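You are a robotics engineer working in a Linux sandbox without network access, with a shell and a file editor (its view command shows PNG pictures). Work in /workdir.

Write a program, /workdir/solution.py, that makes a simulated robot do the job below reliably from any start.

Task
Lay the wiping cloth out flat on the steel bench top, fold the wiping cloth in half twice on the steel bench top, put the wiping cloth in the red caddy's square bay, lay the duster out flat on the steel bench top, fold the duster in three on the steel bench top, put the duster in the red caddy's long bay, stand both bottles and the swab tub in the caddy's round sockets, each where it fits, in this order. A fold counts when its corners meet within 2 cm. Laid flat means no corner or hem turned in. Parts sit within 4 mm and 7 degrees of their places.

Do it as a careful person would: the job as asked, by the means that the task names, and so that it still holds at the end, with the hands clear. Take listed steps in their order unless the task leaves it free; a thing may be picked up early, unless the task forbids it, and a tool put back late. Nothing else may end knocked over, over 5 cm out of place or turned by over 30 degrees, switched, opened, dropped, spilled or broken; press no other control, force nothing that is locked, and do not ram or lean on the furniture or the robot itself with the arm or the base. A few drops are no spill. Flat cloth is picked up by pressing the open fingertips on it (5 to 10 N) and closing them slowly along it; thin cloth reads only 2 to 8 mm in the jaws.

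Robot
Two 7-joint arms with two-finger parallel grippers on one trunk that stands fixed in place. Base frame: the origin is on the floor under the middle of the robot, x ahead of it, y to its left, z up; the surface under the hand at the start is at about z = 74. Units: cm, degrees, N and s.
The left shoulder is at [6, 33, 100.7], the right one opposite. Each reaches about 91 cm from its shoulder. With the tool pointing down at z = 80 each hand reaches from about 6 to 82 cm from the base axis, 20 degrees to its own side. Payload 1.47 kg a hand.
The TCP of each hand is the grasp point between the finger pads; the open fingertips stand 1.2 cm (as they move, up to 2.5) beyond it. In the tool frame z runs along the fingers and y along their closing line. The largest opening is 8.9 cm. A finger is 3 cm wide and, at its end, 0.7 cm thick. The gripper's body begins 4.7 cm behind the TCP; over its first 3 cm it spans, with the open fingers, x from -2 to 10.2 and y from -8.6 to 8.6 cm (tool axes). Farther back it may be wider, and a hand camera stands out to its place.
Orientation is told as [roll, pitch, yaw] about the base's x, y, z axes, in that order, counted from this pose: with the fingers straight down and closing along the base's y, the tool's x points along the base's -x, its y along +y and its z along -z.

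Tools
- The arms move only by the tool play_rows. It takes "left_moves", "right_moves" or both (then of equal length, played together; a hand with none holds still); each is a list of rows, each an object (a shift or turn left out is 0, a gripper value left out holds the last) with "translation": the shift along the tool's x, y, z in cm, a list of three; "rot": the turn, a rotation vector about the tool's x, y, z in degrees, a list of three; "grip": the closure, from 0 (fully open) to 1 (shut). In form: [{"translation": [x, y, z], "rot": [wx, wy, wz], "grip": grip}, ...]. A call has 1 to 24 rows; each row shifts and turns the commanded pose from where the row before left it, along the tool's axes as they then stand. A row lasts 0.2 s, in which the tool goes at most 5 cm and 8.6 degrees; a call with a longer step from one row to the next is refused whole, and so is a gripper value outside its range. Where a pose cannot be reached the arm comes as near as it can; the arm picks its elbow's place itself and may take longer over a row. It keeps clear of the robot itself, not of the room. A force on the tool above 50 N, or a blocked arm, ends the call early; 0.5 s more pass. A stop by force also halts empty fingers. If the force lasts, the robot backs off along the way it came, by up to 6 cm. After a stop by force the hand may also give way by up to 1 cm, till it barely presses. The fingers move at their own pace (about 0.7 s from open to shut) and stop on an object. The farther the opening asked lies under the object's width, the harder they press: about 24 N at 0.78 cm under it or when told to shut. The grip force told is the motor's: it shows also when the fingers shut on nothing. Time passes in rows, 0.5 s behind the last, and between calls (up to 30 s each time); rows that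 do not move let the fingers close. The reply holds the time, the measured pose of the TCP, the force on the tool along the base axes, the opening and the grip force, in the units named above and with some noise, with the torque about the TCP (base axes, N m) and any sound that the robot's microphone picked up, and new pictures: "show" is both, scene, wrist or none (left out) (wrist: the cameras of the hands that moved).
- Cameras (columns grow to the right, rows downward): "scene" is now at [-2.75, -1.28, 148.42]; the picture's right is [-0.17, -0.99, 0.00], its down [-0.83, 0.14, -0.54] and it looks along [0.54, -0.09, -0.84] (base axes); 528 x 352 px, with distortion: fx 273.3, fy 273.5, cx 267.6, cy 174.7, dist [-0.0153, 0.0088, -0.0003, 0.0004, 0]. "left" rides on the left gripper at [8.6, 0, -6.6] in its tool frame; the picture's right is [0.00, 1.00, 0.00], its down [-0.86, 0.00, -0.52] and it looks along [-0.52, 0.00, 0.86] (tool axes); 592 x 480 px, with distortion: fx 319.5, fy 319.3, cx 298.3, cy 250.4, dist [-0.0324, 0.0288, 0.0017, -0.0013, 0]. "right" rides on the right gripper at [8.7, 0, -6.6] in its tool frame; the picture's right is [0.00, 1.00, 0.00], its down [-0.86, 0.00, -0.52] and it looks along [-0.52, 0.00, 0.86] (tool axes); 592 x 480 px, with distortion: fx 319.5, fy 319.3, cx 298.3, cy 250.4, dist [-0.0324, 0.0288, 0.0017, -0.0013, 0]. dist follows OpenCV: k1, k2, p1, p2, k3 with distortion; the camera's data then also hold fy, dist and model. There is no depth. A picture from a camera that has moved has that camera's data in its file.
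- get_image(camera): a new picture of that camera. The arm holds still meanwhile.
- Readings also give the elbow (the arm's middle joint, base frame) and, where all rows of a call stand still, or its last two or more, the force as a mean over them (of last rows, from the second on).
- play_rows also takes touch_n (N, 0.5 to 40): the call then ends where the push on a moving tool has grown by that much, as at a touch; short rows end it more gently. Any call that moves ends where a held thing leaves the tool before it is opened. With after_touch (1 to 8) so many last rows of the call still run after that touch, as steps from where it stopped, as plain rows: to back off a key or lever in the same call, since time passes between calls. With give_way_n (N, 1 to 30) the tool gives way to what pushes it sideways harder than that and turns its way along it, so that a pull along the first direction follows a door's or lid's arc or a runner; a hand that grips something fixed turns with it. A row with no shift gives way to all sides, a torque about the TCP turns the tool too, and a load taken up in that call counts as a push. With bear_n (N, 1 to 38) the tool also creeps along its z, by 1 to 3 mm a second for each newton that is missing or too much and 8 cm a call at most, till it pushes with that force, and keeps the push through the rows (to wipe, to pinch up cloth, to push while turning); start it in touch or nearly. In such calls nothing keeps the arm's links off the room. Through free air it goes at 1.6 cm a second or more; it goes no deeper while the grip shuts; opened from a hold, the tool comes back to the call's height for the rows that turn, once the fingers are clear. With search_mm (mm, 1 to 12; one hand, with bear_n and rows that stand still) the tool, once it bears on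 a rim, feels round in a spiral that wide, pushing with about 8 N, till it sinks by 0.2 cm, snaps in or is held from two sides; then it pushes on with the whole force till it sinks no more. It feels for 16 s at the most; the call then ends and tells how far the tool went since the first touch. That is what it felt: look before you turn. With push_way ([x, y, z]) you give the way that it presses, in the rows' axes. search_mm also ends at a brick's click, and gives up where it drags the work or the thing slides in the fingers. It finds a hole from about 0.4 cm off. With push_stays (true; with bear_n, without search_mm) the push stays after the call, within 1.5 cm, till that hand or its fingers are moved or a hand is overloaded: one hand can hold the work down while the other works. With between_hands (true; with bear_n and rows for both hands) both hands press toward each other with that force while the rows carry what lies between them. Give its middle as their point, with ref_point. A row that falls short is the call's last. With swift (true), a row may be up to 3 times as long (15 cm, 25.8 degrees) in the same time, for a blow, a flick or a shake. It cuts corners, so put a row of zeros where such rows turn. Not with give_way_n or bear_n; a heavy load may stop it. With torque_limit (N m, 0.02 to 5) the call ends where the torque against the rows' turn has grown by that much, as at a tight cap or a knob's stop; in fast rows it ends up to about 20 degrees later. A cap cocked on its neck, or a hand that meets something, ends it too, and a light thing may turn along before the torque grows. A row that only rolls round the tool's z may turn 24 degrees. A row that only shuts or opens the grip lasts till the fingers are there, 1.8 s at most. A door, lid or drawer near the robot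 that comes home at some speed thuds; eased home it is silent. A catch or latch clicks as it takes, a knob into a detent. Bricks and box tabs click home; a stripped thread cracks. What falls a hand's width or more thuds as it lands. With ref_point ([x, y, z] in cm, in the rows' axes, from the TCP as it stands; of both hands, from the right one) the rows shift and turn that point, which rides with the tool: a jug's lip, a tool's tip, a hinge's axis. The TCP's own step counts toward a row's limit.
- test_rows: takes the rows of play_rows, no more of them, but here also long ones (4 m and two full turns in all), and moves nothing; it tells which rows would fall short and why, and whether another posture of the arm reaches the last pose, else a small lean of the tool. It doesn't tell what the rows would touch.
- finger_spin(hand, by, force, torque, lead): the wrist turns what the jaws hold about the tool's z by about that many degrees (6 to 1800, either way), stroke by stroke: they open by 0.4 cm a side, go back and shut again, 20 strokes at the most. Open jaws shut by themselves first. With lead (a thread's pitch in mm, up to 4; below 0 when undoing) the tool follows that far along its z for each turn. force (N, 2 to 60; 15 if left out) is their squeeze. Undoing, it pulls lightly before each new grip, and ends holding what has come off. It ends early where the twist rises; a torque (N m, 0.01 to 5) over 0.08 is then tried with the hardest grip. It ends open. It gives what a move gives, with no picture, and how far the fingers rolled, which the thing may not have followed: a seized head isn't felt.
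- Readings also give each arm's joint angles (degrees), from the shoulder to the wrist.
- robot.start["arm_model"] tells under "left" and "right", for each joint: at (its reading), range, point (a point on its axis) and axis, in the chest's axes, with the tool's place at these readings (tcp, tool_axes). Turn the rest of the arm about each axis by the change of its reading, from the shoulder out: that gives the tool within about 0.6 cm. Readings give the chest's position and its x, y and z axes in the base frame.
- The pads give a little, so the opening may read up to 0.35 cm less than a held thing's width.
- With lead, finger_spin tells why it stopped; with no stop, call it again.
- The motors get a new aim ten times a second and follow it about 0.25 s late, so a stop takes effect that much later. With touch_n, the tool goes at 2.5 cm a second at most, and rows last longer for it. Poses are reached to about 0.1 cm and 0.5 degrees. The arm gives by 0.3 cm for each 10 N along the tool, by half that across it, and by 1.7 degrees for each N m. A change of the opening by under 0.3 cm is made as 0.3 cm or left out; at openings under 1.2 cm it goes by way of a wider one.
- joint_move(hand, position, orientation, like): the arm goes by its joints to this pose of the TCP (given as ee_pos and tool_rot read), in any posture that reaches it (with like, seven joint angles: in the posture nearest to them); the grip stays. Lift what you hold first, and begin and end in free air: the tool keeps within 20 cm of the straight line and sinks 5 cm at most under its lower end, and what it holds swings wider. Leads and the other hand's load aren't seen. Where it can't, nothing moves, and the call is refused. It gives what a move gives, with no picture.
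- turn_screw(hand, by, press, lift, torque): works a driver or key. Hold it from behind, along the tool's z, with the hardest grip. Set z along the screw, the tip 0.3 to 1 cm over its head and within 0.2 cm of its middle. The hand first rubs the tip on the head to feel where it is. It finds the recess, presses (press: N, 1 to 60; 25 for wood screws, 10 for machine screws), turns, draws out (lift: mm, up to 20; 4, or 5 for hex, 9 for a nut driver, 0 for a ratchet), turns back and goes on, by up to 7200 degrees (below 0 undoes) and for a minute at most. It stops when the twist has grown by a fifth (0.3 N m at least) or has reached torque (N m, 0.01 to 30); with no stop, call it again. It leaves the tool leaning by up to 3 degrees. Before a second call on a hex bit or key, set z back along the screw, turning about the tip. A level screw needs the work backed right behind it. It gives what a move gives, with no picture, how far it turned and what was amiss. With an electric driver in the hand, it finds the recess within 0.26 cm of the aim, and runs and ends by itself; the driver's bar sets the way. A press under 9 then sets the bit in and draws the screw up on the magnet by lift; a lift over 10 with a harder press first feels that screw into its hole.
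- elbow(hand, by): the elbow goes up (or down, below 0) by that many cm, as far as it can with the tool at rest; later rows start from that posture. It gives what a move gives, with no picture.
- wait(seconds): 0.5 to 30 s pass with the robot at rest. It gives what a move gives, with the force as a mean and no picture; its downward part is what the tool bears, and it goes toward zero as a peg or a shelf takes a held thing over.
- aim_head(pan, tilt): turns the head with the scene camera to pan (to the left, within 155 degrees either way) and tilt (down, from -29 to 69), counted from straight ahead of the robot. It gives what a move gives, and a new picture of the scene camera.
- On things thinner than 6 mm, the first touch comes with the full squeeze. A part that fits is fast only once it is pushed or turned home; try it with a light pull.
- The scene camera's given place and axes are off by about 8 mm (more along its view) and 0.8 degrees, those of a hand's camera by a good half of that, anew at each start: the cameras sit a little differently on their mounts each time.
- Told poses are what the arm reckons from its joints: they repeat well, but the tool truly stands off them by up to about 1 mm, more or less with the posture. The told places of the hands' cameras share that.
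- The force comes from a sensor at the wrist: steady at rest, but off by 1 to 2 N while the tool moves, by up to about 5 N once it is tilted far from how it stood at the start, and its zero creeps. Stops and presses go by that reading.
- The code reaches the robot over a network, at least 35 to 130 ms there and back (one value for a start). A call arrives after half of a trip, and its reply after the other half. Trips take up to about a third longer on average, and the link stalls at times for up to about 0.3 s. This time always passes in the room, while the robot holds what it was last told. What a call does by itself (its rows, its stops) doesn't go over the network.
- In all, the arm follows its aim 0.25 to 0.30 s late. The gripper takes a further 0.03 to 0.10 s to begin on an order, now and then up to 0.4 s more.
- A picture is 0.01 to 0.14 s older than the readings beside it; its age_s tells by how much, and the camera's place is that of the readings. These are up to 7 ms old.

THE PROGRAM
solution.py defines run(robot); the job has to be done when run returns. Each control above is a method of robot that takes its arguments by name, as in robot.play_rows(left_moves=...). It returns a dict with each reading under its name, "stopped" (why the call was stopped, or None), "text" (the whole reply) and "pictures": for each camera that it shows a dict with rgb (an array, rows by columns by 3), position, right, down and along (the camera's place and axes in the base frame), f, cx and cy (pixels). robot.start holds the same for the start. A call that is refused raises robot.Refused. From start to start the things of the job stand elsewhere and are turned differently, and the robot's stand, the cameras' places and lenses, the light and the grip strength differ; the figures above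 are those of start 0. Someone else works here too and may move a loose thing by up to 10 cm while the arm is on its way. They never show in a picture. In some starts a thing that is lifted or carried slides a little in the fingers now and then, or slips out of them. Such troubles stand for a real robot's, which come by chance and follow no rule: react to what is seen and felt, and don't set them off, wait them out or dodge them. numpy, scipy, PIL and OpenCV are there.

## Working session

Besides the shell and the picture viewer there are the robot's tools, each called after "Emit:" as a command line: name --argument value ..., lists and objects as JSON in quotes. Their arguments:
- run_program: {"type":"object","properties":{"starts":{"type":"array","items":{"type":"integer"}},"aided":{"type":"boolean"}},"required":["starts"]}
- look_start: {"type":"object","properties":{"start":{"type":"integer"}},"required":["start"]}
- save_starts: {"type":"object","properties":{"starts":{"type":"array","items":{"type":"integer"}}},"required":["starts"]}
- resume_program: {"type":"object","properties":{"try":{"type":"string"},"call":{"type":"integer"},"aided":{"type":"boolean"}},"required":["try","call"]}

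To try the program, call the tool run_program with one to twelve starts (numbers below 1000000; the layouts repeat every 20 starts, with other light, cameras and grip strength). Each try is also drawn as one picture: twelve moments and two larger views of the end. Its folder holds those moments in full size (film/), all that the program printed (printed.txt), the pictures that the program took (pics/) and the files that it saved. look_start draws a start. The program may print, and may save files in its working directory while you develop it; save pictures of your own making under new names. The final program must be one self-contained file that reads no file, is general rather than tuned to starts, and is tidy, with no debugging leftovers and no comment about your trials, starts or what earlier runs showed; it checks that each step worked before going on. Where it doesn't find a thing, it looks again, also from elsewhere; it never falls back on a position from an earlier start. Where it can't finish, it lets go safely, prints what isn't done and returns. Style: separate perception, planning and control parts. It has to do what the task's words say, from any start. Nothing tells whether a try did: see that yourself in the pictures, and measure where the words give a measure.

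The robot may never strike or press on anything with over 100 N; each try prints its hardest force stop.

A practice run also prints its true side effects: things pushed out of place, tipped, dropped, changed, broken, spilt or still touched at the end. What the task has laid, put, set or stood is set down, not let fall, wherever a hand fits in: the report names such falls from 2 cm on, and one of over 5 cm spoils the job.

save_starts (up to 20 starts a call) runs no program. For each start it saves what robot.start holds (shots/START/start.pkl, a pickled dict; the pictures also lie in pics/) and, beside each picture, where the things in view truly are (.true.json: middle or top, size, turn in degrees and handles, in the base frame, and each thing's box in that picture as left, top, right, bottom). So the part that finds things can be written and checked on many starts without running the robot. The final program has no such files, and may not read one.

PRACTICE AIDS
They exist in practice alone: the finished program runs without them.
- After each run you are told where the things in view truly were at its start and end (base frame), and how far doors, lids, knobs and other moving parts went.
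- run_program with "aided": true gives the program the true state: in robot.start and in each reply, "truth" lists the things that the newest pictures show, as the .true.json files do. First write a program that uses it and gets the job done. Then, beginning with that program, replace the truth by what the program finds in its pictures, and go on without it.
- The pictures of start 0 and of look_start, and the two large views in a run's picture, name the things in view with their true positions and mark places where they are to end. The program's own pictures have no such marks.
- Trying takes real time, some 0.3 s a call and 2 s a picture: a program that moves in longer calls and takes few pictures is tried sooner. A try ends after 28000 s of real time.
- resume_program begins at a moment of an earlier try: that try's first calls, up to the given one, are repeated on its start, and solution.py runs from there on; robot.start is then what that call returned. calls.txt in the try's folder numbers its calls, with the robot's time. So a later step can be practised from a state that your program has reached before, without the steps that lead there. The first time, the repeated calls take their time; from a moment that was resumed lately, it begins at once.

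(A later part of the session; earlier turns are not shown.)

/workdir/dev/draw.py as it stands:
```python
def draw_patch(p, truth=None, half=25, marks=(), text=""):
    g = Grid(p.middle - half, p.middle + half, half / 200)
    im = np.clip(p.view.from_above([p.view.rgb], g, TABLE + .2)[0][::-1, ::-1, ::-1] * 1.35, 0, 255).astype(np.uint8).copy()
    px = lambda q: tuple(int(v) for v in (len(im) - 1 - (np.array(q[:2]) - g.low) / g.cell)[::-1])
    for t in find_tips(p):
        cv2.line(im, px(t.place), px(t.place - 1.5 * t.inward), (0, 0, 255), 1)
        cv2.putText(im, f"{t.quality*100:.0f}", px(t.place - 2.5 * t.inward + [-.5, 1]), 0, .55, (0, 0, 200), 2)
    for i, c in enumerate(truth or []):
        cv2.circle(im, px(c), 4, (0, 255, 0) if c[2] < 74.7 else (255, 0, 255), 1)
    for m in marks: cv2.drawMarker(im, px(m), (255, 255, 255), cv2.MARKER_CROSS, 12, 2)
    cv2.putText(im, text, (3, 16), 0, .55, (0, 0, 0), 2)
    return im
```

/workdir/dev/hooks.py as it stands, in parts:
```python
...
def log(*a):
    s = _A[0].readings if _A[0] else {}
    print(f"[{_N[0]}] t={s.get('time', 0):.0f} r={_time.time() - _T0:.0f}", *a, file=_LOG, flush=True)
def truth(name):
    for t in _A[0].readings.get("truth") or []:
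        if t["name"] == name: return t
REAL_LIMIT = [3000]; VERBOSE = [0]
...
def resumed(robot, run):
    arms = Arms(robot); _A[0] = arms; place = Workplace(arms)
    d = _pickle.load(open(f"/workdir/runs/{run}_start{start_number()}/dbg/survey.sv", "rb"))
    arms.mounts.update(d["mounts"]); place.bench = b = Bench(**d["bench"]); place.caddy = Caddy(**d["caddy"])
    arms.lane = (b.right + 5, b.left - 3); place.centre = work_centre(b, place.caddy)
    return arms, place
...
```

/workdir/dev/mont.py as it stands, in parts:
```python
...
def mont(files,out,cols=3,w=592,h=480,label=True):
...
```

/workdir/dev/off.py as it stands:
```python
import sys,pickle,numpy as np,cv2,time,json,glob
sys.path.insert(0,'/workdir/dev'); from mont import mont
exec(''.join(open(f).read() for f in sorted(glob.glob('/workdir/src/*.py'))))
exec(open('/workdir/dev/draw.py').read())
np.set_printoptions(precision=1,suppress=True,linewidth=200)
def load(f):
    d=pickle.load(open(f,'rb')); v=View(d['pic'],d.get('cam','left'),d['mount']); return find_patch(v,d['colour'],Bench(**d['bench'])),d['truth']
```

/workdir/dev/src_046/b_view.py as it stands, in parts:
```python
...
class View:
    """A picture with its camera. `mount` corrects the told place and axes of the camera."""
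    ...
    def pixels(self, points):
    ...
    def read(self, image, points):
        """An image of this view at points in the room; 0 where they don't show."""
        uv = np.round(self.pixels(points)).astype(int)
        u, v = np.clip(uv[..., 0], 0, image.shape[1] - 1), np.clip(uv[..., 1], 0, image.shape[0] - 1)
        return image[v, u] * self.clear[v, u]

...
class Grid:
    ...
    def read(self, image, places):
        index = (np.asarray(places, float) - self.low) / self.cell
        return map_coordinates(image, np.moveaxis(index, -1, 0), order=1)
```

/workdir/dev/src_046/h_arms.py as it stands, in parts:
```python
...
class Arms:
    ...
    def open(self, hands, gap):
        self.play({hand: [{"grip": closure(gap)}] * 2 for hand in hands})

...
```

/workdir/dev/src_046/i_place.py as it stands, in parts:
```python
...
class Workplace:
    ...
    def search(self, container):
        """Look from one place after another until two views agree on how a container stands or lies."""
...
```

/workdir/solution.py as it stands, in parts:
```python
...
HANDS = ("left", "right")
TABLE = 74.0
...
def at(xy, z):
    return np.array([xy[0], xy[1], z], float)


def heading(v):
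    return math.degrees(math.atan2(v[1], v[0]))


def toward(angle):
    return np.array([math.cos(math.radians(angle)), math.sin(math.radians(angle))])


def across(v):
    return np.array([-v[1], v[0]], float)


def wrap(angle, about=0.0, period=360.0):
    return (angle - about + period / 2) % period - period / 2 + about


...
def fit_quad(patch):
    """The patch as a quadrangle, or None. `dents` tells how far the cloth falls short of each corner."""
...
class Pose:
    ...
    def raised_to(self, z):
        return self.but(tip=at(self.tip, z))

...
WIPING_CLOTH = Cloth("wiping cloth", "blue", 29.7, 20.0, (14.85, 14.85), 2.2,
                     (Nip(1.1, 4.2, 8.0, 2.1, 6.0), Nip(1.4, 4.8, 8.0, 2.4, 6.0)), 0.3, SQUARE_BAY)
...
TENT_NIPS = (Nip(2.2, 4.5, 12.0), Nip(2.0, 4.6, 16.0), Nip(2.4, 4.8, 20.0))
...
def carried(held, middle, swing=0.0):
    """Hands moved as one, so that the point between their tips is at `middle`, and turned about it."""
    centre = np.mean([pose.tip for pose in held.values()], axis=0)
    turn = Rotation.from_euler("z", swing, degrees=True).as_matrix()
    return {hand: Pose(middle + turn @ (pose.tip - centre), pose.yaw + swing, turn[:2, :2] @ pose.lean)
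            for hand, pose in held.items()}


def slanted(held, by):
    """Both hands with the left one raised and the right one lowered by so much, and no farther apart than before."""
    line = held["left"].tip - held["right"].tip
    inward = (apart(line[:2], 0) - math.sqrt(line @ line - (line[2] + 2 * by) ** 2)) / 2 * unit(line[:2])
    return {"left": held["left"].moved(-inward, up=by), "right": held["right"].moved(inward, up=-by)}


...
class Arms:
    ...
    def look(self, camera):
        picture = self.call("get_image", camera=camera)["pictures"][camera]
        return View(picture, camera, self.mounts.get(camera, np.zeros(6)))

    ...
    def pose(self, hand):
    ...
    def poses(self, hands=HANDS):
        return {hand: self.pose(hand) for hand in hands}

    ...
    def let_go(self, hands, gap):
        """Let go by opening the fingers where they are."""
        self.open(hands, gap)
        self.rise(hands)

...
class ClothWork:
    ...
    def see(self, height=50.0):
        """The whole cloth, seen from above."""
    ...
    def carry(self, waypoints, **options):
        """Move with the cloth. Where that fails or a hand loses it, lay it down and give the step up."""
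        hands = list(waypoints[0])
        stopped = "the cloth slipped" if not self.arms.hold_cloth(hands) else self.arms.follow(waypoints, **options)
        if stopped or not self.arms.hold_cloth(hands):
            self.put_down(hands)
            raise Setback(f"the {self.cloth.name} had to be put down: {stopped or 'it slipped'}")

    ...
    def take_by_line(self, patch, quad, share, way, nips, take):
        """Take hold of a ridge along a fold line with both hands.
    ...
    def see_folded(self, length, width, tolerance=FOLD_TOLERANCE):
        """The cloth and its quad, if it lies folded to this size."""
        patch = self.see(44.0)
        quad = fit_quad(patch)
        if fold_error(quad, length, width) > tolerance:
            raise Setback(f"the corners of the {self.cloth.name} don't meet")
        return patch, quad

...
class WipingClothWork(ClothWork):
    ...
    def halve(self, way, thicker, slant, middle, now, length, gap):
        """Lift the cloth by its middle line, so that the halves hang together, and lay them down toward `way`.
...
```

```bash
cd /workdir; cat > dev/n14.py <<'EOF'
REAL_LIMIT[0] = 300
VAR = "@VAR@"; RUN = "@RUN@"
def halve2(self, way, thicker, slant, middle, now, length, gap):
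    swing = wrap(heading(way) - heading(now))
    swing, way = (swing, way) if abs(swing) > 8 else (0.0, now)
    held, hang = self.arms.poses(), (length - gap) / 2
    level = {hand: pose.raised_to(TABLE) for hand, pose in held.items()}
    start = self.place.centre - way * (hang / 2 + 6.5 - gap / 4)
    if VAR == "old":
        s = held; top = hang + 2.8
        path = [(s, 0.5, hang + 1.4), (s, 2.3, hang + 0.53), (s, 4.2, hang - 0.33), (s, 6.0, hang - 1.2), (s, 8.0, hang - 2.9), (s, 10.0, hang - 4.6), (s, 13, hang - 7.2), (level, hang + 4.5, 1.5 + thicker), (level, hang + 6.5, 0.8 + thicker)]
    elif VAR == "deep":
        s = slanted(held, -0.6); top = hang + 3.4; start = start - 3 * way
        path = [(s, 0.5, hang + 2.0), (s, 3, hang + 1.0), (s, 6, hang - 0.1), (s, 9, hang - 1.3), (s, 12, hang - 2.8), (s, 15.5, hang - 5.6), (level, hang + 9.5, 1.5 + thicker), (level, hang + 11.5, 0.8 + thicker)]
    self.carry([carried(held, at(middle, TABLE + hang + 2.8))], step=1.6)
    self.carry([carried(s, at(start, TABLE + top), swing)] * 7, step=1.5, turn=3)
    def report(tag):
        self.arms.look("scene"); t = truth("wiping cloth"); L = self.arms.pose("left").tip
        if not t: return log(tag, "none")
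        C = np.array(t["own_corners"])[IDS[0]]
        log(tag, f"L z {L[2] - 74:.1f}", "ahead", (C[:, :2] - L[:2]) @ way, "side", (C[:, :2] - L[:2]) @ across(way), "z", C[:, 2] - 74)
    report("hang")
    for hands, along, z in path:
        self.carry([carried(hands, at(start + way * along, TABLE + z), swing)], step=1.0)
        report(f"{along:.1f}")
    self.arms.let_go(HANDS, 3.5); report("free")
    self.whereabouts = self.place.centre
WipingClothWork.halve = halve2
IDS = [None]
def main(robot):
    arms, place = resumed(robot, RUN)
    w = WipingClothWork(arms, place, WIPING_CLOTH); w.whereabouts = place.centre
    patch = w.see(44.0); quad = fit_quad(patch)
    C = np.array(truth("wiping cloth")["own_corners"]); u = (C[:, :2] - C[:, :2].mean(0)) @ toward(20)
    far, near = np.argsort(-u)[:2], np.argsort(-u)[2:]
    IDS[0] = [*far[np.argsort(-C[far, 2])], *near[np.argsort(C[near, 2])]]
    log("half z", C[IDS[0], 2] - 74)
    second = toward(WIPING_CLOTH.heading + 167)
    w.halve(second, 0.3, 0, *w.take_by_line(patch, quad, 0.5, second, TENT_NIPS, w.squeeze_ridge))
    w.see_folded(*WIPING_CLOTH.folded)
EOF
cat > dev/v14.sh <<'EOF'
#!/bin/bash
cd /workdir; cat dev/src_046/*.py dev/draw.py dev/hooks.py > solution.py; sed -e "s/@VAR@/$1/" -e "s/@RUN@/$2/" dev/n14.py >> solution.py; python3 -m py_compile solution.py
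EOF
bash dev/v14.sh old 044; sed -n '136,139p' runs/044_start93/calls.txt
```

```text
136 267.5 s joint_move
137 269.9 s play_rows
138 270.0 s get_image
139 272.0 s joint_move
```

Emit:
resume_program --try "044_start93" --call 138 --aided true

```text
start 93: the program ran to its end; ended at 335 s after 44 calls; force stops 0; side effects: none; picture: runs/047_start93/film.png
truly, at the start (base frame, cm): wiping cloth middle [30.4, 34.8, 75.6], its own corners [[29.2, 43.5, 74.1], [25.8, 34.1, 74.1], [35.4, 24.5, 74.1], [43.5, 39.4, 74.1]], 37% lying open; steel bench top top [56.0, 10.0, 74.0], turned -90.0 degrees; red caddy's square bay top [34.4, -17.9, 74.4], turned -90.0 degrees; duster middle [56.4, 44.2, 75.8], its own corners [[61.9, 51.9, 74.5], [56.2, 44.9, 74.1], [51.5, 35.0, 74.1], [59.6, 47.0, 78.4]], 22% lying open; red caddy's long bay top [40.5, -34.0, 74.4], turned -90.0 degrees; degreaser bottle middle [71.7, -32.5, 79.8], turned 153.0 degrees; swab tub middle [71.8, -6.0, 77.8], turned -151.0 degrees; primer bottle middle [68.5, -23.3, 79.0], turned -180.0 degrees; caddy middle [40.5, -24.5, 75.5], turned -90.0 degrees
truly, at the end (base frame, cm): wiping cloth middle [41.4, 17.9, 74.5], its own corners [[46.4, 27.0, 74.9], [46.3, 26.5, 74.3], [46.7, 25.8, 74.1], [43.8, 24.3, 74.1]], 26% lying open; steel bench top top [56.0, 10.0, 74.0], turned -90.0 degrees; red caddy's square bay top [34.4, -17.9, 74.4], turned -90.0 degrees; duster middle [53.2, 55.5, 75.4], its own corners [[62.9, 54.7, 76.3], [54.2, 53.2, 74.1], [45.5, 48.2, 74.1], [56.4, 60.5, 75.3]], 27% lying open; red caddy's long bay top [40.5, -34.0, 74.4], turned -90.0 degrees; degreaser bottle middle [71.7, -32.5, 79.8], turned 153.0 degrees; swab tub middle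 [71.8, -6.0, 77.8], turned -151.0 degrees; primer bottle middle [68.5, -23.3, 79.0], turned -180.0 degrees; caddy middle [40.5, -24.5, 75.5], turned -90.0 degrees
```

```bash
cd /workdir; cat runs/047_start93/log.txt | cut -c1-200
```

```text
[2] t=271 r=2 SEE blue area 0.52 open 0.52 top 75.4 sides [30.1 15.3 29.6 15.3] dents [0.1 0.8 0.  0. ] wav 0.2 skew 0.0 
[2] t=271 r=2 half z [0.4 0.3 0.1 1.1]
[10] t=290 r=48 pinched (12.0,) [0.36]
[18] t=311 r=168 hang L z 15.2 ahead [-1.1 -0.1  0.2  2.1] side [-3.6 -3.3 -3.1 -3.5] z [4.4 3.9 3.9 5.1]
[20] t=312 r=175 0.5 L z 13.7 ahead [-1.1 -0.2  0.1  2.2] side [-3.6 -3.2 -3.1 -3.4] z [2.9 2.5 2.5 3.7]
[22] t=313 r=184 2.3 L z 12.8 ahead [-1.2 -0.2 -0.   1.9] side [-3.5 -3.1 -3.  -3.5] z [2.  1.5 1.5 2.7]
[24] t=315 r=191 4.2 L z 12.1 ahead [-1.2 -0.2  0.   1.4] side [-3.5 -3.2 -3.1 -3.5] z [1.3 0.8 0.9 1.9]
[26] t=316 r=200 6.0 L z 11.1 ahead [-0.7 -0.3  0.1  2.1] side [-3.7 -3.  -3.1 -3.1] z [0.4 0.1 0.2 1. ]
[28] t=317 r=208 8.0 L z 9.3 ahead [-3.6 -2.8 -2.1  2.7] side [-4.1 -3.1 -3.3 -2.8] z [1.1 0.1 0.1 0.1]
[30] t=318 r=217 10.0 L z 7.8 ahead [-5.4 -4.9 -4.   0.3] side [-4.1 -3.  -3.3 -2. ] z [1.6 0.1 0.1 0.1]
[32] t=320 r=227 13.0 L z 5.1 ahead [-8.4 -8.1 -7.1 -2.8] side [-4.2 -3.1 -3.5 -2.3] z [1.7 0.1 0.1 0.1]
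[34] t=322 r=239 17.2 L z 1.8 ahead [-9.6 -9.5 -9.5 -6.6] side [-4.8 -4.3 -3.7 -2.4] z [0.8 0.4 0.1 0.1]
[36] t=323 r=249 19.2 L z 1.3 ahead [-9.5 -9.5 -9.7 -6.8] side [-5.  -4.5 -3.8 -2.5] z [0.9 0.3 0.1 0.1]
[39] t=327 r=264 free L z 9.1 ahead [-9.7 -9.6 -9.9 -6.8] side [-4.8 -4.3 -3.6 -2.5] z [0.9 0.3 0.1 0.1]
[44] t=334 r=269 SEE blue area 0.26 open 0.26 top 76.6 sides [15.2 15.2 15.5 14.9] dents [0.  0.4 0.  0.2] wav 0.2 skew 0.5 
[44] t=334 r=269 JUDGE 0.74 pairs [0.8 3.3 3.8 0.8 1.5 3.3] z [0.9 0.3 0.1 0.1]
[44] t=334 r=269 END
```

```bash
cd /workdir; python3 - <<'EOF'
s=open('dev/n14.py').read()
a=s.index('        s = slanted(held, -0.6)'); b=s.index('    self.carry([carried(held, at(middle')
s=s[:a]+'''        s = slanted(held, -0.6); top = hang + 2.8; start = start - 2.5 * way
        path = [(s, 0.5, hang + 0.9), (s, 5.0, hang - 0.9), (s, 8.2, hang - 2.2), (s, 11.5, hang - 3.5), (level, hang + 7.0, 1.5 + thicker), (level, hang + 9.0, 0.8 + thicker)]
'''+s[b:]
open('dev/n14.py','w').write(s)
EOF
bash dev/v14.sh deep 044
```

```text
(no output)
```

Emit:
resume_program --try "044_start93" --call 138 --aided true

```text
start 93: the program ran to its end; ended at 331 s after 38 calls; force stops 0; side effects: none; picture: runs/048_start93/film.png
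truly, at the start (base frame, cm): wiping cloth middle [30.4, 34.8, 75.6], its own corners [[29.2, 43.5, 74.1], [25.8, 34.1, 74.1], [35.4, 24.5, 74.1], [43.5, 39.4, 74.1]], 37% lying open; steel bench top top [56.0, 10.0, 74.0], turned -90.0 degrees; red caddy's square bay top [34.4, -17.9, 74.4], turned -90.0 degrees; duster middle [56.4, 44.2, 75.8], its own corners [[61.9, 51.9, 74.5], [56.2, 44.9, 74.1], [51.5, 35.0, 74.1], [59.6, 47.0, 78.4]], 22% lying open; red caddy's long bay top [40.5, -34.0, 74.4], turned -90.0 degrees; degreaser bottle middle [71.7, -32.5, 79.8], turned 153.0 degrees; swab tub middle [71.8, -6.0, 77.8], turned -151.0 degrees; primer bottle middle [68.5, -23.3, 79.0], turned -180.0 degrees; caddy middle [40.5, -24.5, 75.5], turned -90.0 degrees
truly, at the end (base frame, cm): wiping cloth middle [42.5, 17.9, 74.4], its own corners [[47.7, 26.6, 74.9], [48.3, 26.1, 74.3], [48.1, 25.8, 74.1], [46.1, 26.3, 74.1]], 26% lying open; steel bench top top [56.0, 10.0, 74.0], turned -90.0 degrees; red caddy's square bay top [34.4, -17.9, 74.4], turned -90.0 degrees; duster middle [53.2, 55.5, 75.4], its own corners [[62.9, 54.7, 76.3], [54.2, 53.2, 74.1], [45.5, 48.2, 74.1], [56.4, 60.5, 75.3]], 27% lying open; red caddy's long bay top [40.5, -34.0, 74.4], turned -90.0 degrees; degreaser bottle middle [71.7, -32.5, 79.8], turned 153.0 degrees; swab tub middle [71.8, -6.0, 77.8], turned -151.0 degrees; primer bottle middle [68.5, -23.3, 79.0], turned -180.0 degrees; caddy middle [40.5, -24.5, 75.5], turned -90.0 degrees
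```

```bash
cd /workdir; cat runs/048_start93/log.txt | cut -c1-200
```

```text
[2] t=271 r=2 SEE blue area 0.52 open 0.52 top 75.4 sides [30.1 15.3 29.7 15.3] dents [0.1 0.7 0.  0. ] wav 0.2 skew 0.0 
[2] t=271 r=2 half z [0.4 0.3 0.1 1.1]
[10] t=290 r=48 pinched (12.0,) [0.36]
[18] t=311 r=163 hang L z 14.5 ahead [-1.1 -0.1  0.1  1.8] side [-1.7 -1.4 -1.2 -2.3] z [2.7 2.  1.9 3.7]
[20] t=312 r=169 0.5 L z 12.6 ahead [-1.3 -0.3 -0.1  1.6] side [-1.9 -1.6 -1.3 -2.4] z [0.8 0.2 0.1 1.8]
[22] t=314 r=179 5.0 L z 10.8 ahead [-4.1 -4.1 -3.   0.5] side [-2.2 -1.8 -1.7 -2.4] z [0.2 0.1 0.1 0.1]
[24] t=315 r=189 8.2 L z 9.4 ahead [-5.9 -6.2 -5.3 -2.9] side [-2.3 -1.9 -1.7 -2.7] z [0.3 0.3 0.1 0.1]
[26] t=317 r=198 11.5 L z 8.3 ahead [-7.2 -7.4 -6.6 -4.5] side [-2.5 -2.2 -2.  -3. ] z [0.4 0.3 0.1 0.1]
[28] t=320 r=219 19.7 L z 1.8 ahead [-10.8 -11.3 -11.   -9.1] side [-4.2 -3.7 -3.4 -4.2] z [0.9 0.3 0.1 0.1]
[30] t=321 r=227 21.7 L z 1.2 ahead [-10.7 -11.3 -11.1  -9.2] side [-4.3 -3.7 -3.4 -4.1] z [0.9 0.3 0.1 0.1]
[33] t=324 r=235 free L z 9.1 ahead [-11.1 -11.6 -11.4  -9.4] side [-4.2 -3.7 -3.4 -4.1] z [0.9 0.3 0.1 0.1]
[38] t=330 r=240 SEE blue area 0.26 open 0.26 top 75.8 sides [14.6 15.1 15.6 15.6] dents [0.4 0.  0.2 0.5] wav 0.2 skew 0.7 
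[38] t=330 r=240 JUDGE 0.85 pairs [1.  2.1 1.8 0.4 1.2 2.2] z [0.9 0.3 0.1 0.1]
[38] t=330 r=240 END
```

```bash
cd /workdir; for d in runs/03[678]_start* runs/044_start* runs/046_start*; do python3 - $d <<'EOF'
import sys,re
L=open(sys.argv[1]+'/log.txt').read().split('\n'); out=[]; blue=False; prev=''; act=False
for l in L:
    if 'FLAT' in l: blue='blue' in l
    if not blue: continue
    if 'lay_in_bay' in l: act=True; out.append('\n   before '+prev+' |')
    m=re.search(r'JUDGE (\S+) pairs \[(.*?)\]',l)
    if m:
        prev='%s max %.1f'%(m[1],max(map(float,m[2].split())))
        if act: out.append('after '+prev); act=False
    if act and 'pinched' in l: out.append(l.split('pinched')[1].strip())
    if act and ('RAISE' in l or 'MOVED' in l): out.append(l.split(' ',3)[3][:50])
    if 'IN BAY' in l: out.append('NOT' if 'NOT' in l else 'IN')
    if 'SEE blue' in l and not act: top=l.split('top ')[1][:4]; 
    if 'lay_in_bay' in l: out.append('top '+top)
if out: print(sys.argv[1][5:],*out)
EOF
done
```

```text
036_start52 
   before 1.25 max 2.0 | top 75.6 (8.0,) [0.31, 0.41] after 0.65 max 1.6 IN
036_start53 
   before 0.84 max 3.7 | top 76.8 (5.0,) [0.19, 0.43] after 2.22 max 3.3
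036_start54 
   before 0.85 max 2.5 | top 76.2 RAISE Setback the folded wiping cloth is out of re after 0.84 max 2.5 NOT 
   before 0.84 max 2.5 | top 76.2 (8.0,) [0.51, 0.4] after 0.19 max 3.1 IN
036_start55 
   before 1.15 max 1.4 | top 75.6 (5.0,) [0.36, 0.64] after 0.90 max 1.4 IN
036_start56 
   before 0.83 max 1.9 | top 75.7 (8.0,) [0.36, 0.58] after 0.83 max 2.3 IN
036_start57 
   before 0.98 max 1.3 | top 75.9 RAISE Setback the folded wiping cloth is out of re after 0.91 max 1.3 NOT 
   before 0.91 max 1.3 | top 75.9 RAISE Setback the folded wiping cloth is out of re after 0.94 max 1.3 NOT 
   before 0.94 max 1.3 | top 75.9 RAISE Setback the folded wiping cloth is out of re after 0.86 max 1.3 NOT 
   before 0.86 max 1.3 | top 75.9 RAISE Setback the folded wiping cloth is out of re after 0.86 max 1.3 NOT 
   before 0.86 max 1.3 | top 75.9 RAISE Setback the folded wiping cloth is out of re after 0.87 max 1.3 NOT
036_start58 
   before 0.82 max 2.1 | top 75.7 (8.0,) [0.36, 0.59] after 0.63 max 2.4 IN
036_start59 
   before 1.32 max 2.4 | top 76.1 RAISE Setback the folded wiping cloth is out of re after 1.10 max 2.4 NOT 
   before 1.10 max 2.4 | top 76.1 RAISE Setback the folded wiping cloth is out of re after 1.18 max 2.4 NOT 
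   before 1.18 max 2.4 | top 76.1 RAISE Setback the folded wiping cloth is out of re after 1.15 max 2.4 NOT 
   before 1.15 max 2.4 | top 76.1 RAISE Setback the folded wiping cloth is out of re after 1.14 max 2.4 NOT 
   before 1.14 max 2.4 | top 76.1 RAISE Setback the folded wiping cloth is out of re after 1.17 max 2.4 NOT
036_start60 
   before 0.88 max 1.9 | top 76.5 (8.0,) [0.27, 0.41] after 1.13 max 2.1 IN
036_start61 
   before 0.77 max 1.4 | top 75.8 (5.0,) [0.35, 0.43] after 0.52 max 1.0 IN
036_start62 
   before 1.19 max 1.4 | top 75.7 (8.0,) [0.44, 0.48] after 0.63 max 1.4 IN
036_start63 
   before 0.74 max 1.1 | top 75.6 (5.0,) [0.55, 0.53] after 0.33 max 1.0 IN
037_start66 
   before 0.37 max 2.6 | top 75.7 (8.0,) [0.52, 0.44] after 0.49 max 2.4 IN
037_start69 
   before 1.03 max 2.2 | top 75.9 (8.0,) [0.32, 0.44] after 0.47 max 1.8 IN
037_start72 
   before 0.75 max 2.1 | top 75.8 (8.0,) [0.64, 1.01] after 1.18 max 2.3 IN
038_start78 
   before 1.17 max 2.8 | top 76.3 (8.0,) [0.39, 0.39] after 0.65 max 2.1 IN
038_start84 
   before 0.80 max 1.6 | top 76.3 (8.0,) [0.65, 0.45] after 0.54 max 2.0 IN
038_start87 
   before 0.82 max 2.5 | top 75.9 (8.0,) [0.42, 0.53] after 0.57 max 1.8 IN
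044_start102 
   before 1.21 max 2.1 | top 76.4 (8.0,) [0.25, 0.43] after 1.87 max 2.3 IN
044_start88 
   before 0.60 max 2.1 | top 75.8 (8.0,) [0.36, 0.48] after 0.83 max 1.4 IN
044_start89 
   before 1.33 max 2.1 | top 75.8 (8.0,) [1.09, 0.45] after 4.43 max 6.7 
   before 0.83 max 2.1 | top 75.6 (8.0,) [0.45, 0.81] after 1.03 max 2.2 IN
044_start90 
   before 0.79 max 3.2 | top 75.8 (8.0,) [0.4, 0.52] after 1.34 max 3.0 IN
044_start91 
   before 1.16 max 1.4 | top 76.8 (8.0,) [0.53, 0.48] after 0.56 max 1.9 IN
044_start92 
   before 0.72 max 1.7 | top 75.6 (8.0,) [0.53, 0.42] after 1.28 max 2.2 IN
044_start93 
   before 0.69 max 3.5 | top 75.8 (8.0,) [0.24, 0.45] after 0.84 max 7.4 IN
044_start94 
   before 0.58 max 1.8 | top 75.9 (8.0,) [0.28, 0.44] after 2.01 max 2.0 IN
044_start95 
   before 0.90 max 1.8 | top 77.8 (8.0,) [0.63, 0.59] after 0.59 max 4.8 IN
044_start96 
   before 0.71 max 2.1 | top 76.2 (8.0,) [0.43, 0.4] after 0.68 max 1.7 IN
044_start97 
   before 1.32 max 1.5 | top 76.2 (8.0,) [0.4, 0.4] after 0.85 max 2.1 IN
044_start98 
   before 1.63 max 4.8 | top 76.8 (8.0,) [0.27, 0.4] after 2.21 max 4.2
046_start103 
   before 1.44 max 3.0 | top 76.9 (8.0,) [1.05, 0.39] after 1.53 max 2.8 NOT 
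   before 1.53 max 2.8 | top 76.9 (8.0,) [0.39, 0.99] after 0.44 max 2.1 IN
046_start105 
   before 1.62 max 2.8 | top 76.0 (8.0,) [0.24, 0.32] after 2.04 max 2.9 NOT 
   before 2.04 max 2.9 | top 76.0 (8.0,) [0.4, 0.32] after 2.06 max 7.0 IN
046_start107 
   before 1.43 max 2.8 | top 77.8 (8.0,) [0.23, 0.43] after 1.42 max 2.3 NOT 
   before 1.42 max 2.3 | top 77.8 (8.0,) [0.31, 0.35] after 1.72 max 2.4 IN
046_start120 
   before 1.30 max 1.0 | top 76.7 (8.0,) [0.44, 0.37] after 2.77 max 3.6 
   before 1.25 max 1.7 | top 78.3 (8.0,) [0.24, 0.51] after 1.51 max 2.1 NOT 
   before 1.51 max 2.1 | top 78.3 (8.0,) [0.24, 0.48] after 1.35 max 2.3 NOT 
   before 1.35 max 2.3 | top 78.3 (8.0,) [0.24, 0.31] after 2.34 max 5.5
046_start121 
   before 0.51 max 2.3 | top 75.8 (8.0,) [0.31, 0.47] after 0.71 max 1.2 IN
046_start128 
   before 0.79 max 1.8 | top 76.7 (8.0,) [0.96, 0.53] after 1.38 max 4.5 IN
046_start130 
   before 0.79 max 1.5 | top 75.7 (8.0,) [0.48, 0.44] after 0.83 max 2.2 IN
```

```bash
cd /workdir; cat dev/pick.py | head -20; ls runs/046_start107/pics | sed -n '60,75p' | tr '\n' ' '; python3 - <<'EOF'
exec(open('/workdir/dev/off.py').read())
import os
ims=[]
for run,n in (('046_start120',319),('046_start107',145),('044_start95',143),('046_start128',117),('044_start93',161),('044_start89',143)):
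    d=pickle.load(open(f'runs/{run}/dbg/{n:04d}.pkl','rb')); v=View(d['pic'],d['cam'],d['mount']); c=v.pixels(np.array(d['truth']['middle'] if 'middle' in d['truth'] else d['truth']['centre'])).astype(int)
    rgb=np.asarray(d['pic']['rgb']); ims.append(np.clip(rgb[max(c[1]-90,0):c[1]+90,max(c[0]-90,0):c[0]+90,::-1]*1.4,0,255).astype(np.uint8))
    fs=sorted(f for f in os.listdir(f'runs/{run}/pics') if f.endswith('left.png') and int(f[:3])>n)
    ims.append(cv2.imread(f'runs/{run}/pics/'+fs[0]))
mont(ims,'pics/m.png',4,400,360)
EOF
```

```text
import sys; exec(open('/workdir/dev/off.py').read())
# pick.py run cols size half s:n ...
run,cols,size,half=sys.argv[1],int(sys.argv[2]),int(sys.argv[3]),float(sys.argv[4]); ims=[]
for a in sys.argv[5:]:
  s,ns=a.split(':')
  for n in ns.split(','):
    d=pickle.load(open(f'/workdir/runs/{run}_start{s}/dbg/{int(n):04d}.pkl','rb')); v=View(d['pic'],d.get('cam','left'),d['mount']); t=d['truth']
    p=find_patch(v,d['colour'],Bench(**d['bench'])); m=p.box()[0]; g=Grid(m-half,m+half,2*half/size)
    im=v.from_above([v.rgb],g,74.5)[0][::-1,::-1,::-1][:size,:size]; ch=0 if d['colour']=='blue' else 2
    med=np.median(v.from_above([v.rgb],p.grid,74.5)[0][...,2-ch][p.inside>1]); im=np.clip((im[...,ch:ch+1]/med-1)*300+im/med*170,0,255).astype(np.uint8).copy()
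    for i,c in enumerate(t.get('own_corners',[])):
        px=tuple(int(x) for x in (size-1-(np.array(c[:2])-g.low)/g.cell)[::-1]); cv2.circle(im,px,3,(0,0,255),1); cv2.putText(im,str(i),(px[0]+3,px[1]-3),0,.35,(0,0,255),1)
    cv2.putText(im,f'{s}:{n}',(2,14),0,.5,(0,255,0),1); ims.append(im)
mont(ims,'/workdir/pics/m.png',cols,size,size)
151_left.png 175_left.json 175_left.png 176_scene.json 176_scene.png 179_left.json 179_left.png 191_left.json 191_left.png 192_scene.json 192_scene.png 195_left.json 195_left.png 203_scene.json 203_scene.png 214_right.json 
```

View /workdir/pics/m.png

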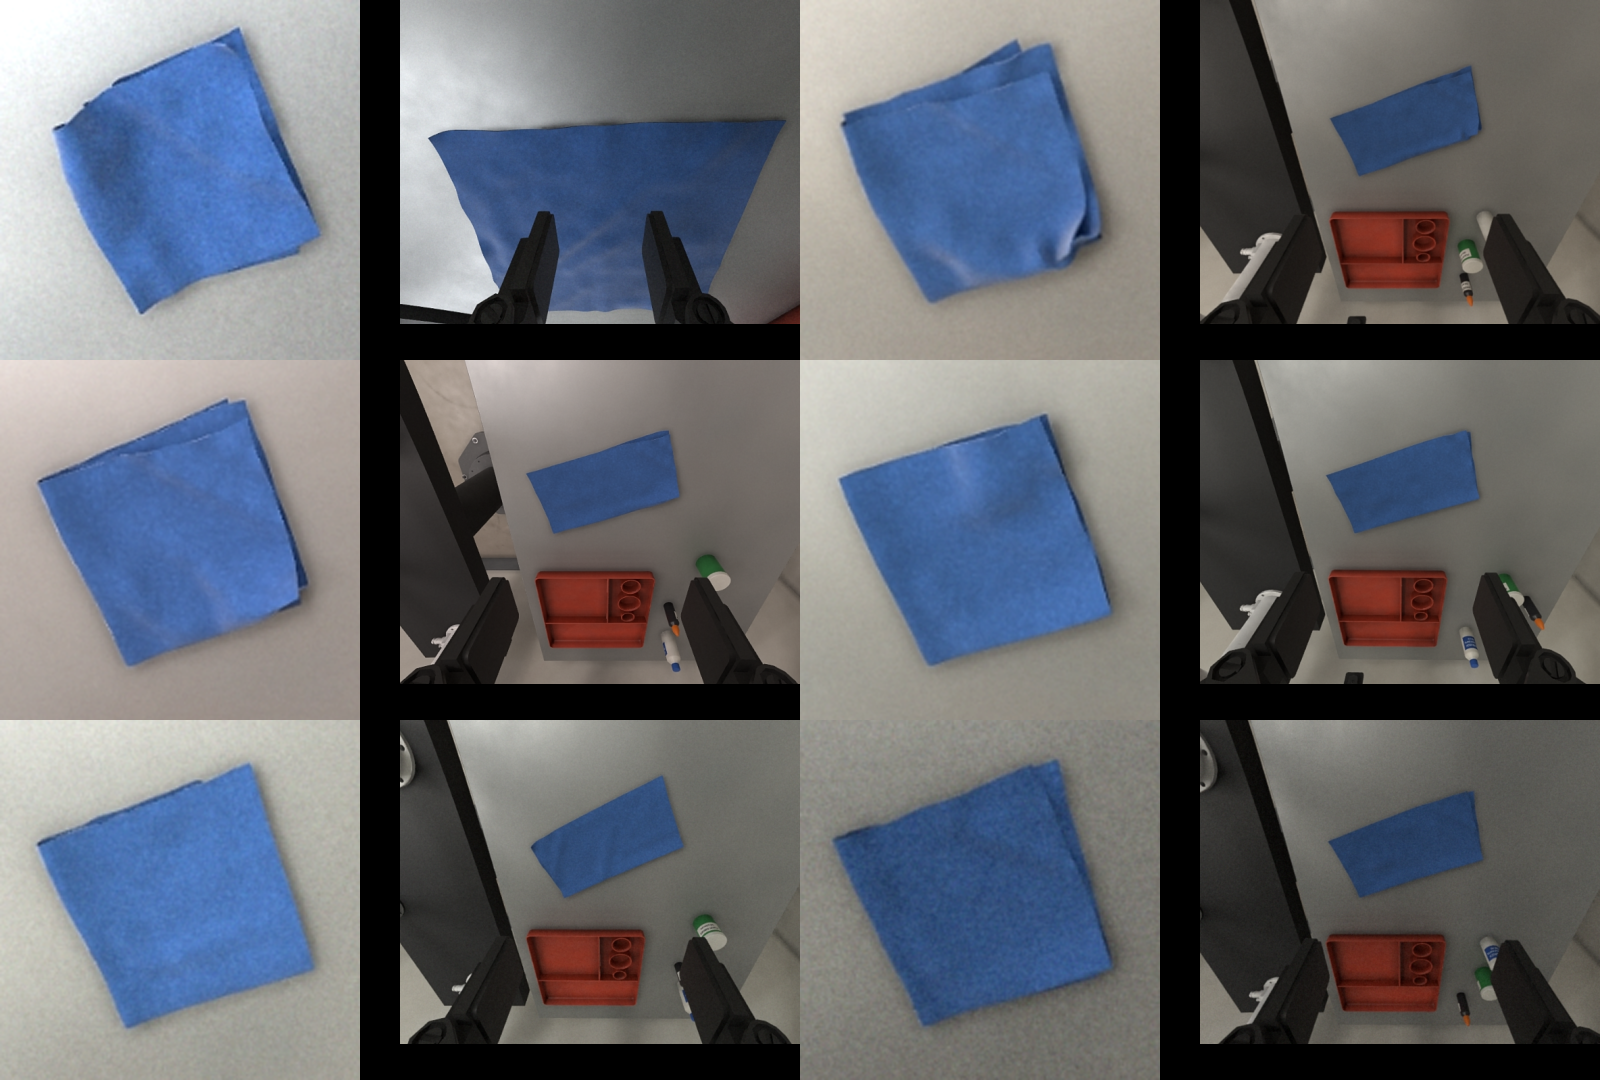

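```bash
cd /workdir; for s in 103 105 107 121 128 130; do echo "== $s"; awk '/FLAT yellow/{f=1} f' runs/046_start$s/log.txt | grep -E "JUDGE|pinched|BAY|RAISE" | cut -d' ' -f4- | cut -c1-130; done; python3 dev/flow.py 038 $(ls runs | grep ^038 | sed 's/.*start//' | paste -sd,) > /tmp/f.txt; python3 dev/flow.py 044 $(ls runs | grep ^044 | sed 's/.*start//' | paste -sd,) >> /tmp/f.txt;  python3 dev/flow.py 046 $(ls runs | grep ^046 | sed 's/.*start//' | paste -sd,) >> /tmp/f.txt; grep -B1 -E "^  [0-9][Cph][0-9]C|^  [0-9]C" /tmp/f.txt | cut -c1-90
```

```text
== 103
pinched (0.8,) [0.21, 0.24]
JUDGE 0.65 len 26.2 25.9 across [8.3 8.7] along [-0.5 -0.8] z [0.3 1.4 1.2 0.7]
pinched (0.8,) [0.21, 0.21]
JUDGE 1.30 len 25.8 26.2 across [6.3 6.6] along [-1.  -0.6] z [0.3 1.6 0.9 0.3]
pinched (0.95,) [0.36]
JUDGE 0.65 len 25.8 26.4 across [6.7 6.1] along [-0.5  0.1] z [0.8 2.3 1.7 1.1]
IN BAY [-1.4  0.1]
== 105
pinched (0.8,) [0.2, 0.24]
JUDGE 0.74 len 26.2 25.8 across [7.6 8.2] along [-0.1 -0.4] z [0.1 0.7 1.3 0.7]
pinched (0.8,) [0.24, 0.2]
JUDGE 1.01 len 25.4 26.4 across [7. 7.] along [-1.1  0.1] z [2.5 0.2 1.2 1.2]
pinched (0.95,) [0.28]
JUDGE 0.54 len 25.3 26.1 across [6.4 6.7] along [-1.1 -0.2] z [3.2 1.2 1.9 2. ]
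IN BAY [-1.5  0.2]
== 107
pinched (0.8,) [0.2, 0.23]
JUDGE 0.92 len 25.5 25.3 across [8.8 6.6] along [ 0.2 -0.1] z [1.1 0.8 1.2 0.3]
pinched (0.8,) [0.27, 0.2]
JUDGE 0.69 len 26.1 26.1 across [7.  6.2] along [-0.1 -0.1] z [1.  1.  1.3 0.3]
pinched (0.95,) [0.31]
JUDGE 0.55 len 25.1 26.3 across [5.9 5.9] along [-0.4  0.8] z [2.3 1.6 1.9 0.7]
IN BAY [-1.2  0.2]
RAISE Setback the primer bottle slipped
== 121
pinched (0.8,) [0.21, 0.16]
JUDGE 1.19 len 26.2 25.7 across [7.6 8.8] along [1.5 1. ] z [0.5 0.2 0.2 0.3]
pinched (0.8,) [0.23, 0.23]
JUDGE 1.16 len 26.1 26.0 across [6.6 6.7] along [1.  0.9] z [1.3 1.4 0.5 0.3]
pinched (0.95,) [0.31]
JUDGE 1.82 len 25.8 25.4 across [4.7 6.1] along [1.9 1.4] z [2.1 2.2 0.7 0.6]
IN BAY [-0.8 -1.2]
== 128
pinched (0.8,) [0.2, 0.23]
JUDGE 0.92 len 26.1 25.9 across [7.3 8.5] along [-0.7 -0.9] z [0.4 1.6 0.8 1. ]
pinched (0.8,) [0.2, 0.26]
JUDGE 1.04 len 26.5 25.7 across [6.6 6.9] along [-0.5 -1.3] z [0.2 1.4 0.5 0.4]
pinched (0.95,) [0.26]
JUDGE 0.39 len 26.2 25.8 across [7.6 6.9] along [-0.2 -0.6] z [0.8 2.3 2.4 1.3]
IN BAY [-1.  -1.4]
RAISE Setback the primer bottle slipped
RAISE Trouble there is no way to stand the primer bottle up
RAISE Trouble there is no way to stand the primer bottle up
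RAISE Trouble there is no way to stand the primer bottle up
== 130
pinched (0.8,) [0.24, 0.28]
JUDGE 0.90 len 25.6 26.2 across [8.  8.4] along [-0.9 -0.3] z [1.4 0.9 0.3 0.2]
pinched (0.8,) [0.2, 0.2]
RAISE Trouble a hand fell short
RAISE Trouble a hand fell short
RAISE Trouble a hand fell short
RAISE Trouble a hand fell short
  FLIP -> 205: 0.6^0.3 0.4^0.6 1.3 1.9^1.5 u2.2
  3C2C -> 217: 0.5^0.3 0.4^0.6 1.1 1.1^0.4 u1.3
  0C1C -> 231: 0.6 1.6 1.0 1.0^0.4 u1.6
  1C2C -> 240: 0.5 2.2^0.6 0.8 0.9^0.5 u2.0
  FLIP -> 262: 0.2 1.5 0.4^0.9 2.4^1.4 u1.8
  0C3C -> 276: 0.8^0.3 1.6 0.5^0.9 2.3^0.4 u2.0
  1C2C -> 288: 0.7^0.3 1.2 0.5^0.3 2.1^0.4 u1.8
  0p3C -> 302: 0.3^0.3 1.2 0.5^0.4 2.4^0.7 u2.0
--
  0h3h {! stopped in row 3 (right hand): the held thing left the too} -> 335: 0.7 1.3^1.0 
  3C2C -> 350: 0.6 1.1^0.9 3.7 1.6^0.8 u2.4
  1C2C -> 364: 0.5 2.0 0.7 1.3^0.8 u1.9
  0C1C -> 378: 0.2 3.9 0.7 1.3^0.8 u2.9
--
  0h3h {! stopped in row 3 (left hand): the held thing left the tool} -> 413: 0.7 1.8^1.3 
  1C2C -> 422: 0.7 0.8^0.4 1.3 2.1^0.3 u1.8
  3C2C -> 431: 0.7 0.7^0.4 1.6 3.5 u2.4
  FLIP -> 454: 0.9^0.5 1.3 1.1^0.8 2.7^1.1 u2.4
  3C2h -> 466: 0.8^0.5 1.5 0.9^0.6 0.9^0.8 u1.5
  0C1C -> 480: 0.9^0.3 2.3 0.8^0.6 0.8^0.9 u2.4
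  1p2C -> 489: 0.8^0.3 1.0 0.7^0.4 0.6^0.9 u1.3
  0p3p -> 502: 0.2^0.3 0.8 0.8^0.4 0.8^0.9 u1.0
  1C2p -> 511: 0.3^0.3 2.0 0.1^0.5 0.7^1.0 u2.0
--
  3h2h -> 559: 0.4 1.5^1.2 0.6 2.7 u1.6
  0C1C -> 568: 0.5 2.1^0.8 0.5 2.7 u1.8
  FLIP -> 584: 0.5 1.9^0.8 1.1 2.3 u2.0
  2C1C -> 593: 0.4 0.7^0.8 1.6 2.3 u2.4
  3C0C -> 607: 0.4^0.3 0.5^0.8 1.4 3.5 u2.7
--
  FLIP -> 167: 0.8^1.2 1.6^1.6 0.7^0.3 1.6^0.9 u1.5
  1C0C -> 181: 0.5^0.8 0.6^0.8 0.6^0.3 1.4^0.9 u0.7
  2C3C -> 193: 0.5^0.7 0.5^0.9 0.3 1.0^0.7 u0.6
--
  3h2h {! stopped in row 3 (left hand): the held thing left the tool} -> 208: 0.2 0.9 1.4^
  0C1h -> 221: 0.2 1.0 1.3^1.9 1.2^1.8 u1.5
--
  2h1h {! stopped in row 3 (right hand): the held thing left the too} -> 341: 1.0^1.2 0.2^
  3p0C -> 355: 1.2^0.6 0.2^0.9 0.5 1.2^2.5 u1.4
  3C0C -> 369: 1.1^0.6 0.1^0.9 0.6 0.9 u1.4
--
  FLIP -> 146: 0.1^0.5 1.6^1.5 0.9 5.7 u3.9
  3h2C -> 155: 0.3^0.5 1.6^1.5 0.4 5.7 u2.8
  0C3h -> 169: 0.4^0.5 1.6^1.5 0.4 5.6 u2.7
  1C2p -> 181: 0.3^0.5 0.4^0.8 0.5 5.6 u2.7
  FLIP -> 203: 0.3 2.0^0.6 0.5 2.8^3.0 u2.0
  1C2C -> 217: 0.3 2.2 0.8 2.7^3.0 u2.2
  0C3C -> 231: 1.6 2.1 0.6 0.6^1.8 u2.3
  1p0C -> 245: 0.7 0.6 0.5 0.4^1.8 u0.9
  1p2p -> 258: 0.8 0.7 0.3 0.6^1.7 u1.2
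  0C3p -> 272: 0.5 0.5 0.3 0.6^1.0 u1.1
--
  FLIP -> 139: 0.1^0.4 3.5^2.4 0.2 1.3^1.6 u2.1
  1C2C -> 153: 0.1^0.4 0.6^0.6 1.0 1.2^1.6 u1.3
  0C3C -> 167: 0.4^0.3 0.7^0.8 1.1 0.5^1.0 u1.4
  1p2C -> 181: 0.5^0.3 0.5^0.9 1.0 0.6^1.0 u1.2
  0p3p -> 194: 0.3^0.3 0.5^1.0 1.0 0.2^0.9 u1.0
  1p2C -> 209: 0.4^0.4 0.4^1.0 1.1 0.3^0.8 u1.2
  1p2C -> 224: 0.4^0.4 0.1^0.9 1.2 0.3^0.7 u1.0
--
  1h2h {! stopped in row 3 (left hand): the held thing left the tool} -> 229: 0.6^0.5 0.4 
  0C3C -> 243: 1.1^0.4 0.4 0.3 1.9^0.8 u1.5
  0C3C -> 257: 0.9^0.4 0.4 0.2 1.9^0.8 u1.7
--
  1h2h {! stopped in row 3 (left hand): the held thing left the tool} -> 291: 0.5 1.2^0.5 
  0C3C -> 303: 0.8 1.2^0.5 0.6^0.7 0.8^0.4 u1.4
  1C0C -> 317: 1.2 0.5 0.5^0.7 0.8^0.4 u1.3
  2C3p -> 326: 1.2 0.5 1.2^0.5 0.1^0.5 u1.1
  0C3p -> 338: 0.5 0.4^0.3 1.1^0.4 0.4^0.5 u1.2
--
  3p2h -> 491: 1.5 0.4 0.1^0.4 1.8 u1.8
  0p3C -> 505: 1.4 0.4 0.1^0.5 1.4 u1.7
  FLIP -> 527: 1.2^1.4 2.7^1.9 0.5^0.3 1.4^0.9 u2.0
  1C0C -> 541: 0.7^1.0 0.9^0.8 0.4^0.3 1.4^0.9 u1.4
  2C3C -> 555: 0.7^1.0 1.2^1.0 0.6 0.7^0.7 u1.4
  1C2p -> 569: 0.9^1.0 1.1^1.0 0.2 0.6^0.7 u1.3
--
  FLIP -> 99: 1.6^0.5 1.5^1.9 0.4^1.0 0.4^0.9 u1.3
  0C1C -> 112: 0.8 1.5^0.7 0.3^0.8 0.4^1.0 u1.0
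  3C2C -> 125: 0.8 1.4^0.7 0.2^0.6 0.9^0.6 u1.0
  0p1C -> 138: 0.2 1.6^0.7 0.2^0.6 0.7^0.7 u1.1
  1C2p -> 151: 0.1 1.8 0.5^0.6 0.6^0.8 u1.9 FLIP>172:0.87
  SPR -> 193: 1.6^1.1 1.2^0.3 0.5^0.6 0.8 u1.4
  1C0C -> 206: 0.6^0.6 2.1^0.4 0.5^0.6 0.6 u2.1
  2C1C -> 219: 0.7^0.7 2.4 1.0^0.4 0.4 u2.4
  2C3C -> 232: 0.6^0.6 2.3 3.5 0.8 u3.6
  FLIP -> 254: 0.3 3.1^1.7 0.7^0.6 0.5^0.4 u2.1
  2C1C -> 267: 0.3 0.7^0.3 1.2 0.6 u1.1
  3C0C -> 280: 0.5 0.6^0.4 1.1 1.9 u1.8
  2C3C -> 293: 0.3 0.4^0.6 0.9 2.2 u2.1
  FLIP -> 315: 0.6^0.9 1.3^0.5 0.5 1.1^0.4 u1.2
  1C2C -> 328: 0.4^0.9 1.6^0.4 3.6 1.1^0.4 u2.2
  2C3C -> 341: 0.4^0.9 1.4^0.4 0.3 1.3 u1.4
  1C0C -> 354: 0.8^0.5 1.4^0.5 0.3 0.9 u1.3
--
  0h3h {! stopped in row 3 (right hand): the held thing left the too} -> 219: 0.8^0.4 3.1^
  1C2C -> 228: 0.7^0.4 1.2^0.9 1.0 2.5^1.8 u1.9
  0C3C -> 242: 1.0^0.5 1.2^1.0 1.0 2.1^0.9 u2.0
--
  1h2h {! stopped in row 3 (left hand): the held thing left the tool} -> 274: 1.0 1.4^1.0 
  0C3C -> 288: 0.3 1.4^1.0 0.7 1.1 u1.6
  1C2C -> 302: 0.5 1.1 1.0^0.3 0.6 u1.5
--
  1p0p -> 504: 0.1 0.6 0.1^0.7 1.0^0.3 u1.0
  3C0p -> 513: 0.5 0.6 0.1^0.7 2.4 u2.7
--
  1h2p -> 436: 1.1^0.9 5.5 0.7^0.5 1.5^0.5 u2.6
  0C3p -> 448: 1.5^0.4 5.5 0.6^0.5 1.6^0.3 u2.9
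--
  1h2p -> 479: 1.0^0.6 4.9 0.8^0.5 1.4^0.5 u2.6
  0C3p -> 491: 2.4^1.2 4.9 0.7^0.5 1.6 u3.1
--
  0p3p -> 570: 1.1^0.9 1.3 0.5^0.4 1.4^0.4 u1.3
  2p3C -> 579: 0.9^0.9 1.4 0.2^0.4 2.8 u2.8
--
  FLIP -> 118: 0.5 0.9^1.1 0.5^1.4 0.6^0.8 u0.6
  0C1C -> 131: 1.0 1.3^0.3 0.5^1.4 0.6^0.8 u1.4
  3C2C -> 142: 1.0 1.3^0.3 0.6^1.1 0.8^0.7 u1.4
  0C1C -> 155: 0.7 1.4 0.5^1.1 0.7^0.7 u1.4
--
  0p1p -> 311: 0.1^0.4 1.8^2.1 0.4^0.3 0.7^1.2 u1.4
  1C2p -> 325: 0.2^0.4 0.6^0.7 0.4 0.8^1.2 u0.5
--
  0p1p -> 548: 0.2 1.7^1.6 0.6^1.0 0.6^1.2 u1.6
  1C2p -> 562: 0.2 0.5^0.7 0.4^0.8 0.6^1.2 u0.5
--
  3h2p {! stopped in row 3 (left hand): the held thing left the tool} -> 654: 0.3^1.2 0.9 
  3h2C {! stopped in row 3 (left hand): the held thing left the tool} -> 666: 0.4^1.2 0.7 
--
  0h1h {! stopped in row 3 (left hand): the held thing left the tool} -> 269: 0.7 2.0 0.4 
  1C2p -> 281: 0.9 1.8 0.3 0.3 u2.1
--
  3p2p -> 351: 0.2 3.2 0.5^0.7 0.3^1.1 u2.1
  2p1C -> 366: 0.2 4.2 0.6^0.7 0.5^1.1 u2.4
--
  0h1h {! stopped in row 3 (left hand): the held thing left the tool} -> 401: 0.5 2.9^0.9 
  1C2p -> 413: 0.5 2.8^0.4 0.2 0.4 u2.1
--
  1p2p -> 572: 0.4^0.6 1.6^1.9 0.1 1.9 u1.7
  3C2p -> 581: 0.5^0.6 1.6^1.9 0.4 2.8 u2.1
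--
  0p3p -> 486: 0.4 0.5 0.8^1.5 3.5 u1.9
  2p3C -> 497: 0.4 0.5 0.3^1.2 4.7 u3.1
--
  1p0p -> 308: 0.4^0.7 2.0^2.1 0.4 0.7^1.3 u1.4
  1C2p -> 322: 0.4^0.7 1.5^1.7 0.6 0.8^1.3 u1.4
--
  3p0p -> 381: 0.3 1.0 0.3 0.7^1.5 u1.2
  2p1C -> 394: 0.3 2.6^0.4 0.2 0.5^1.3 u2.5
```

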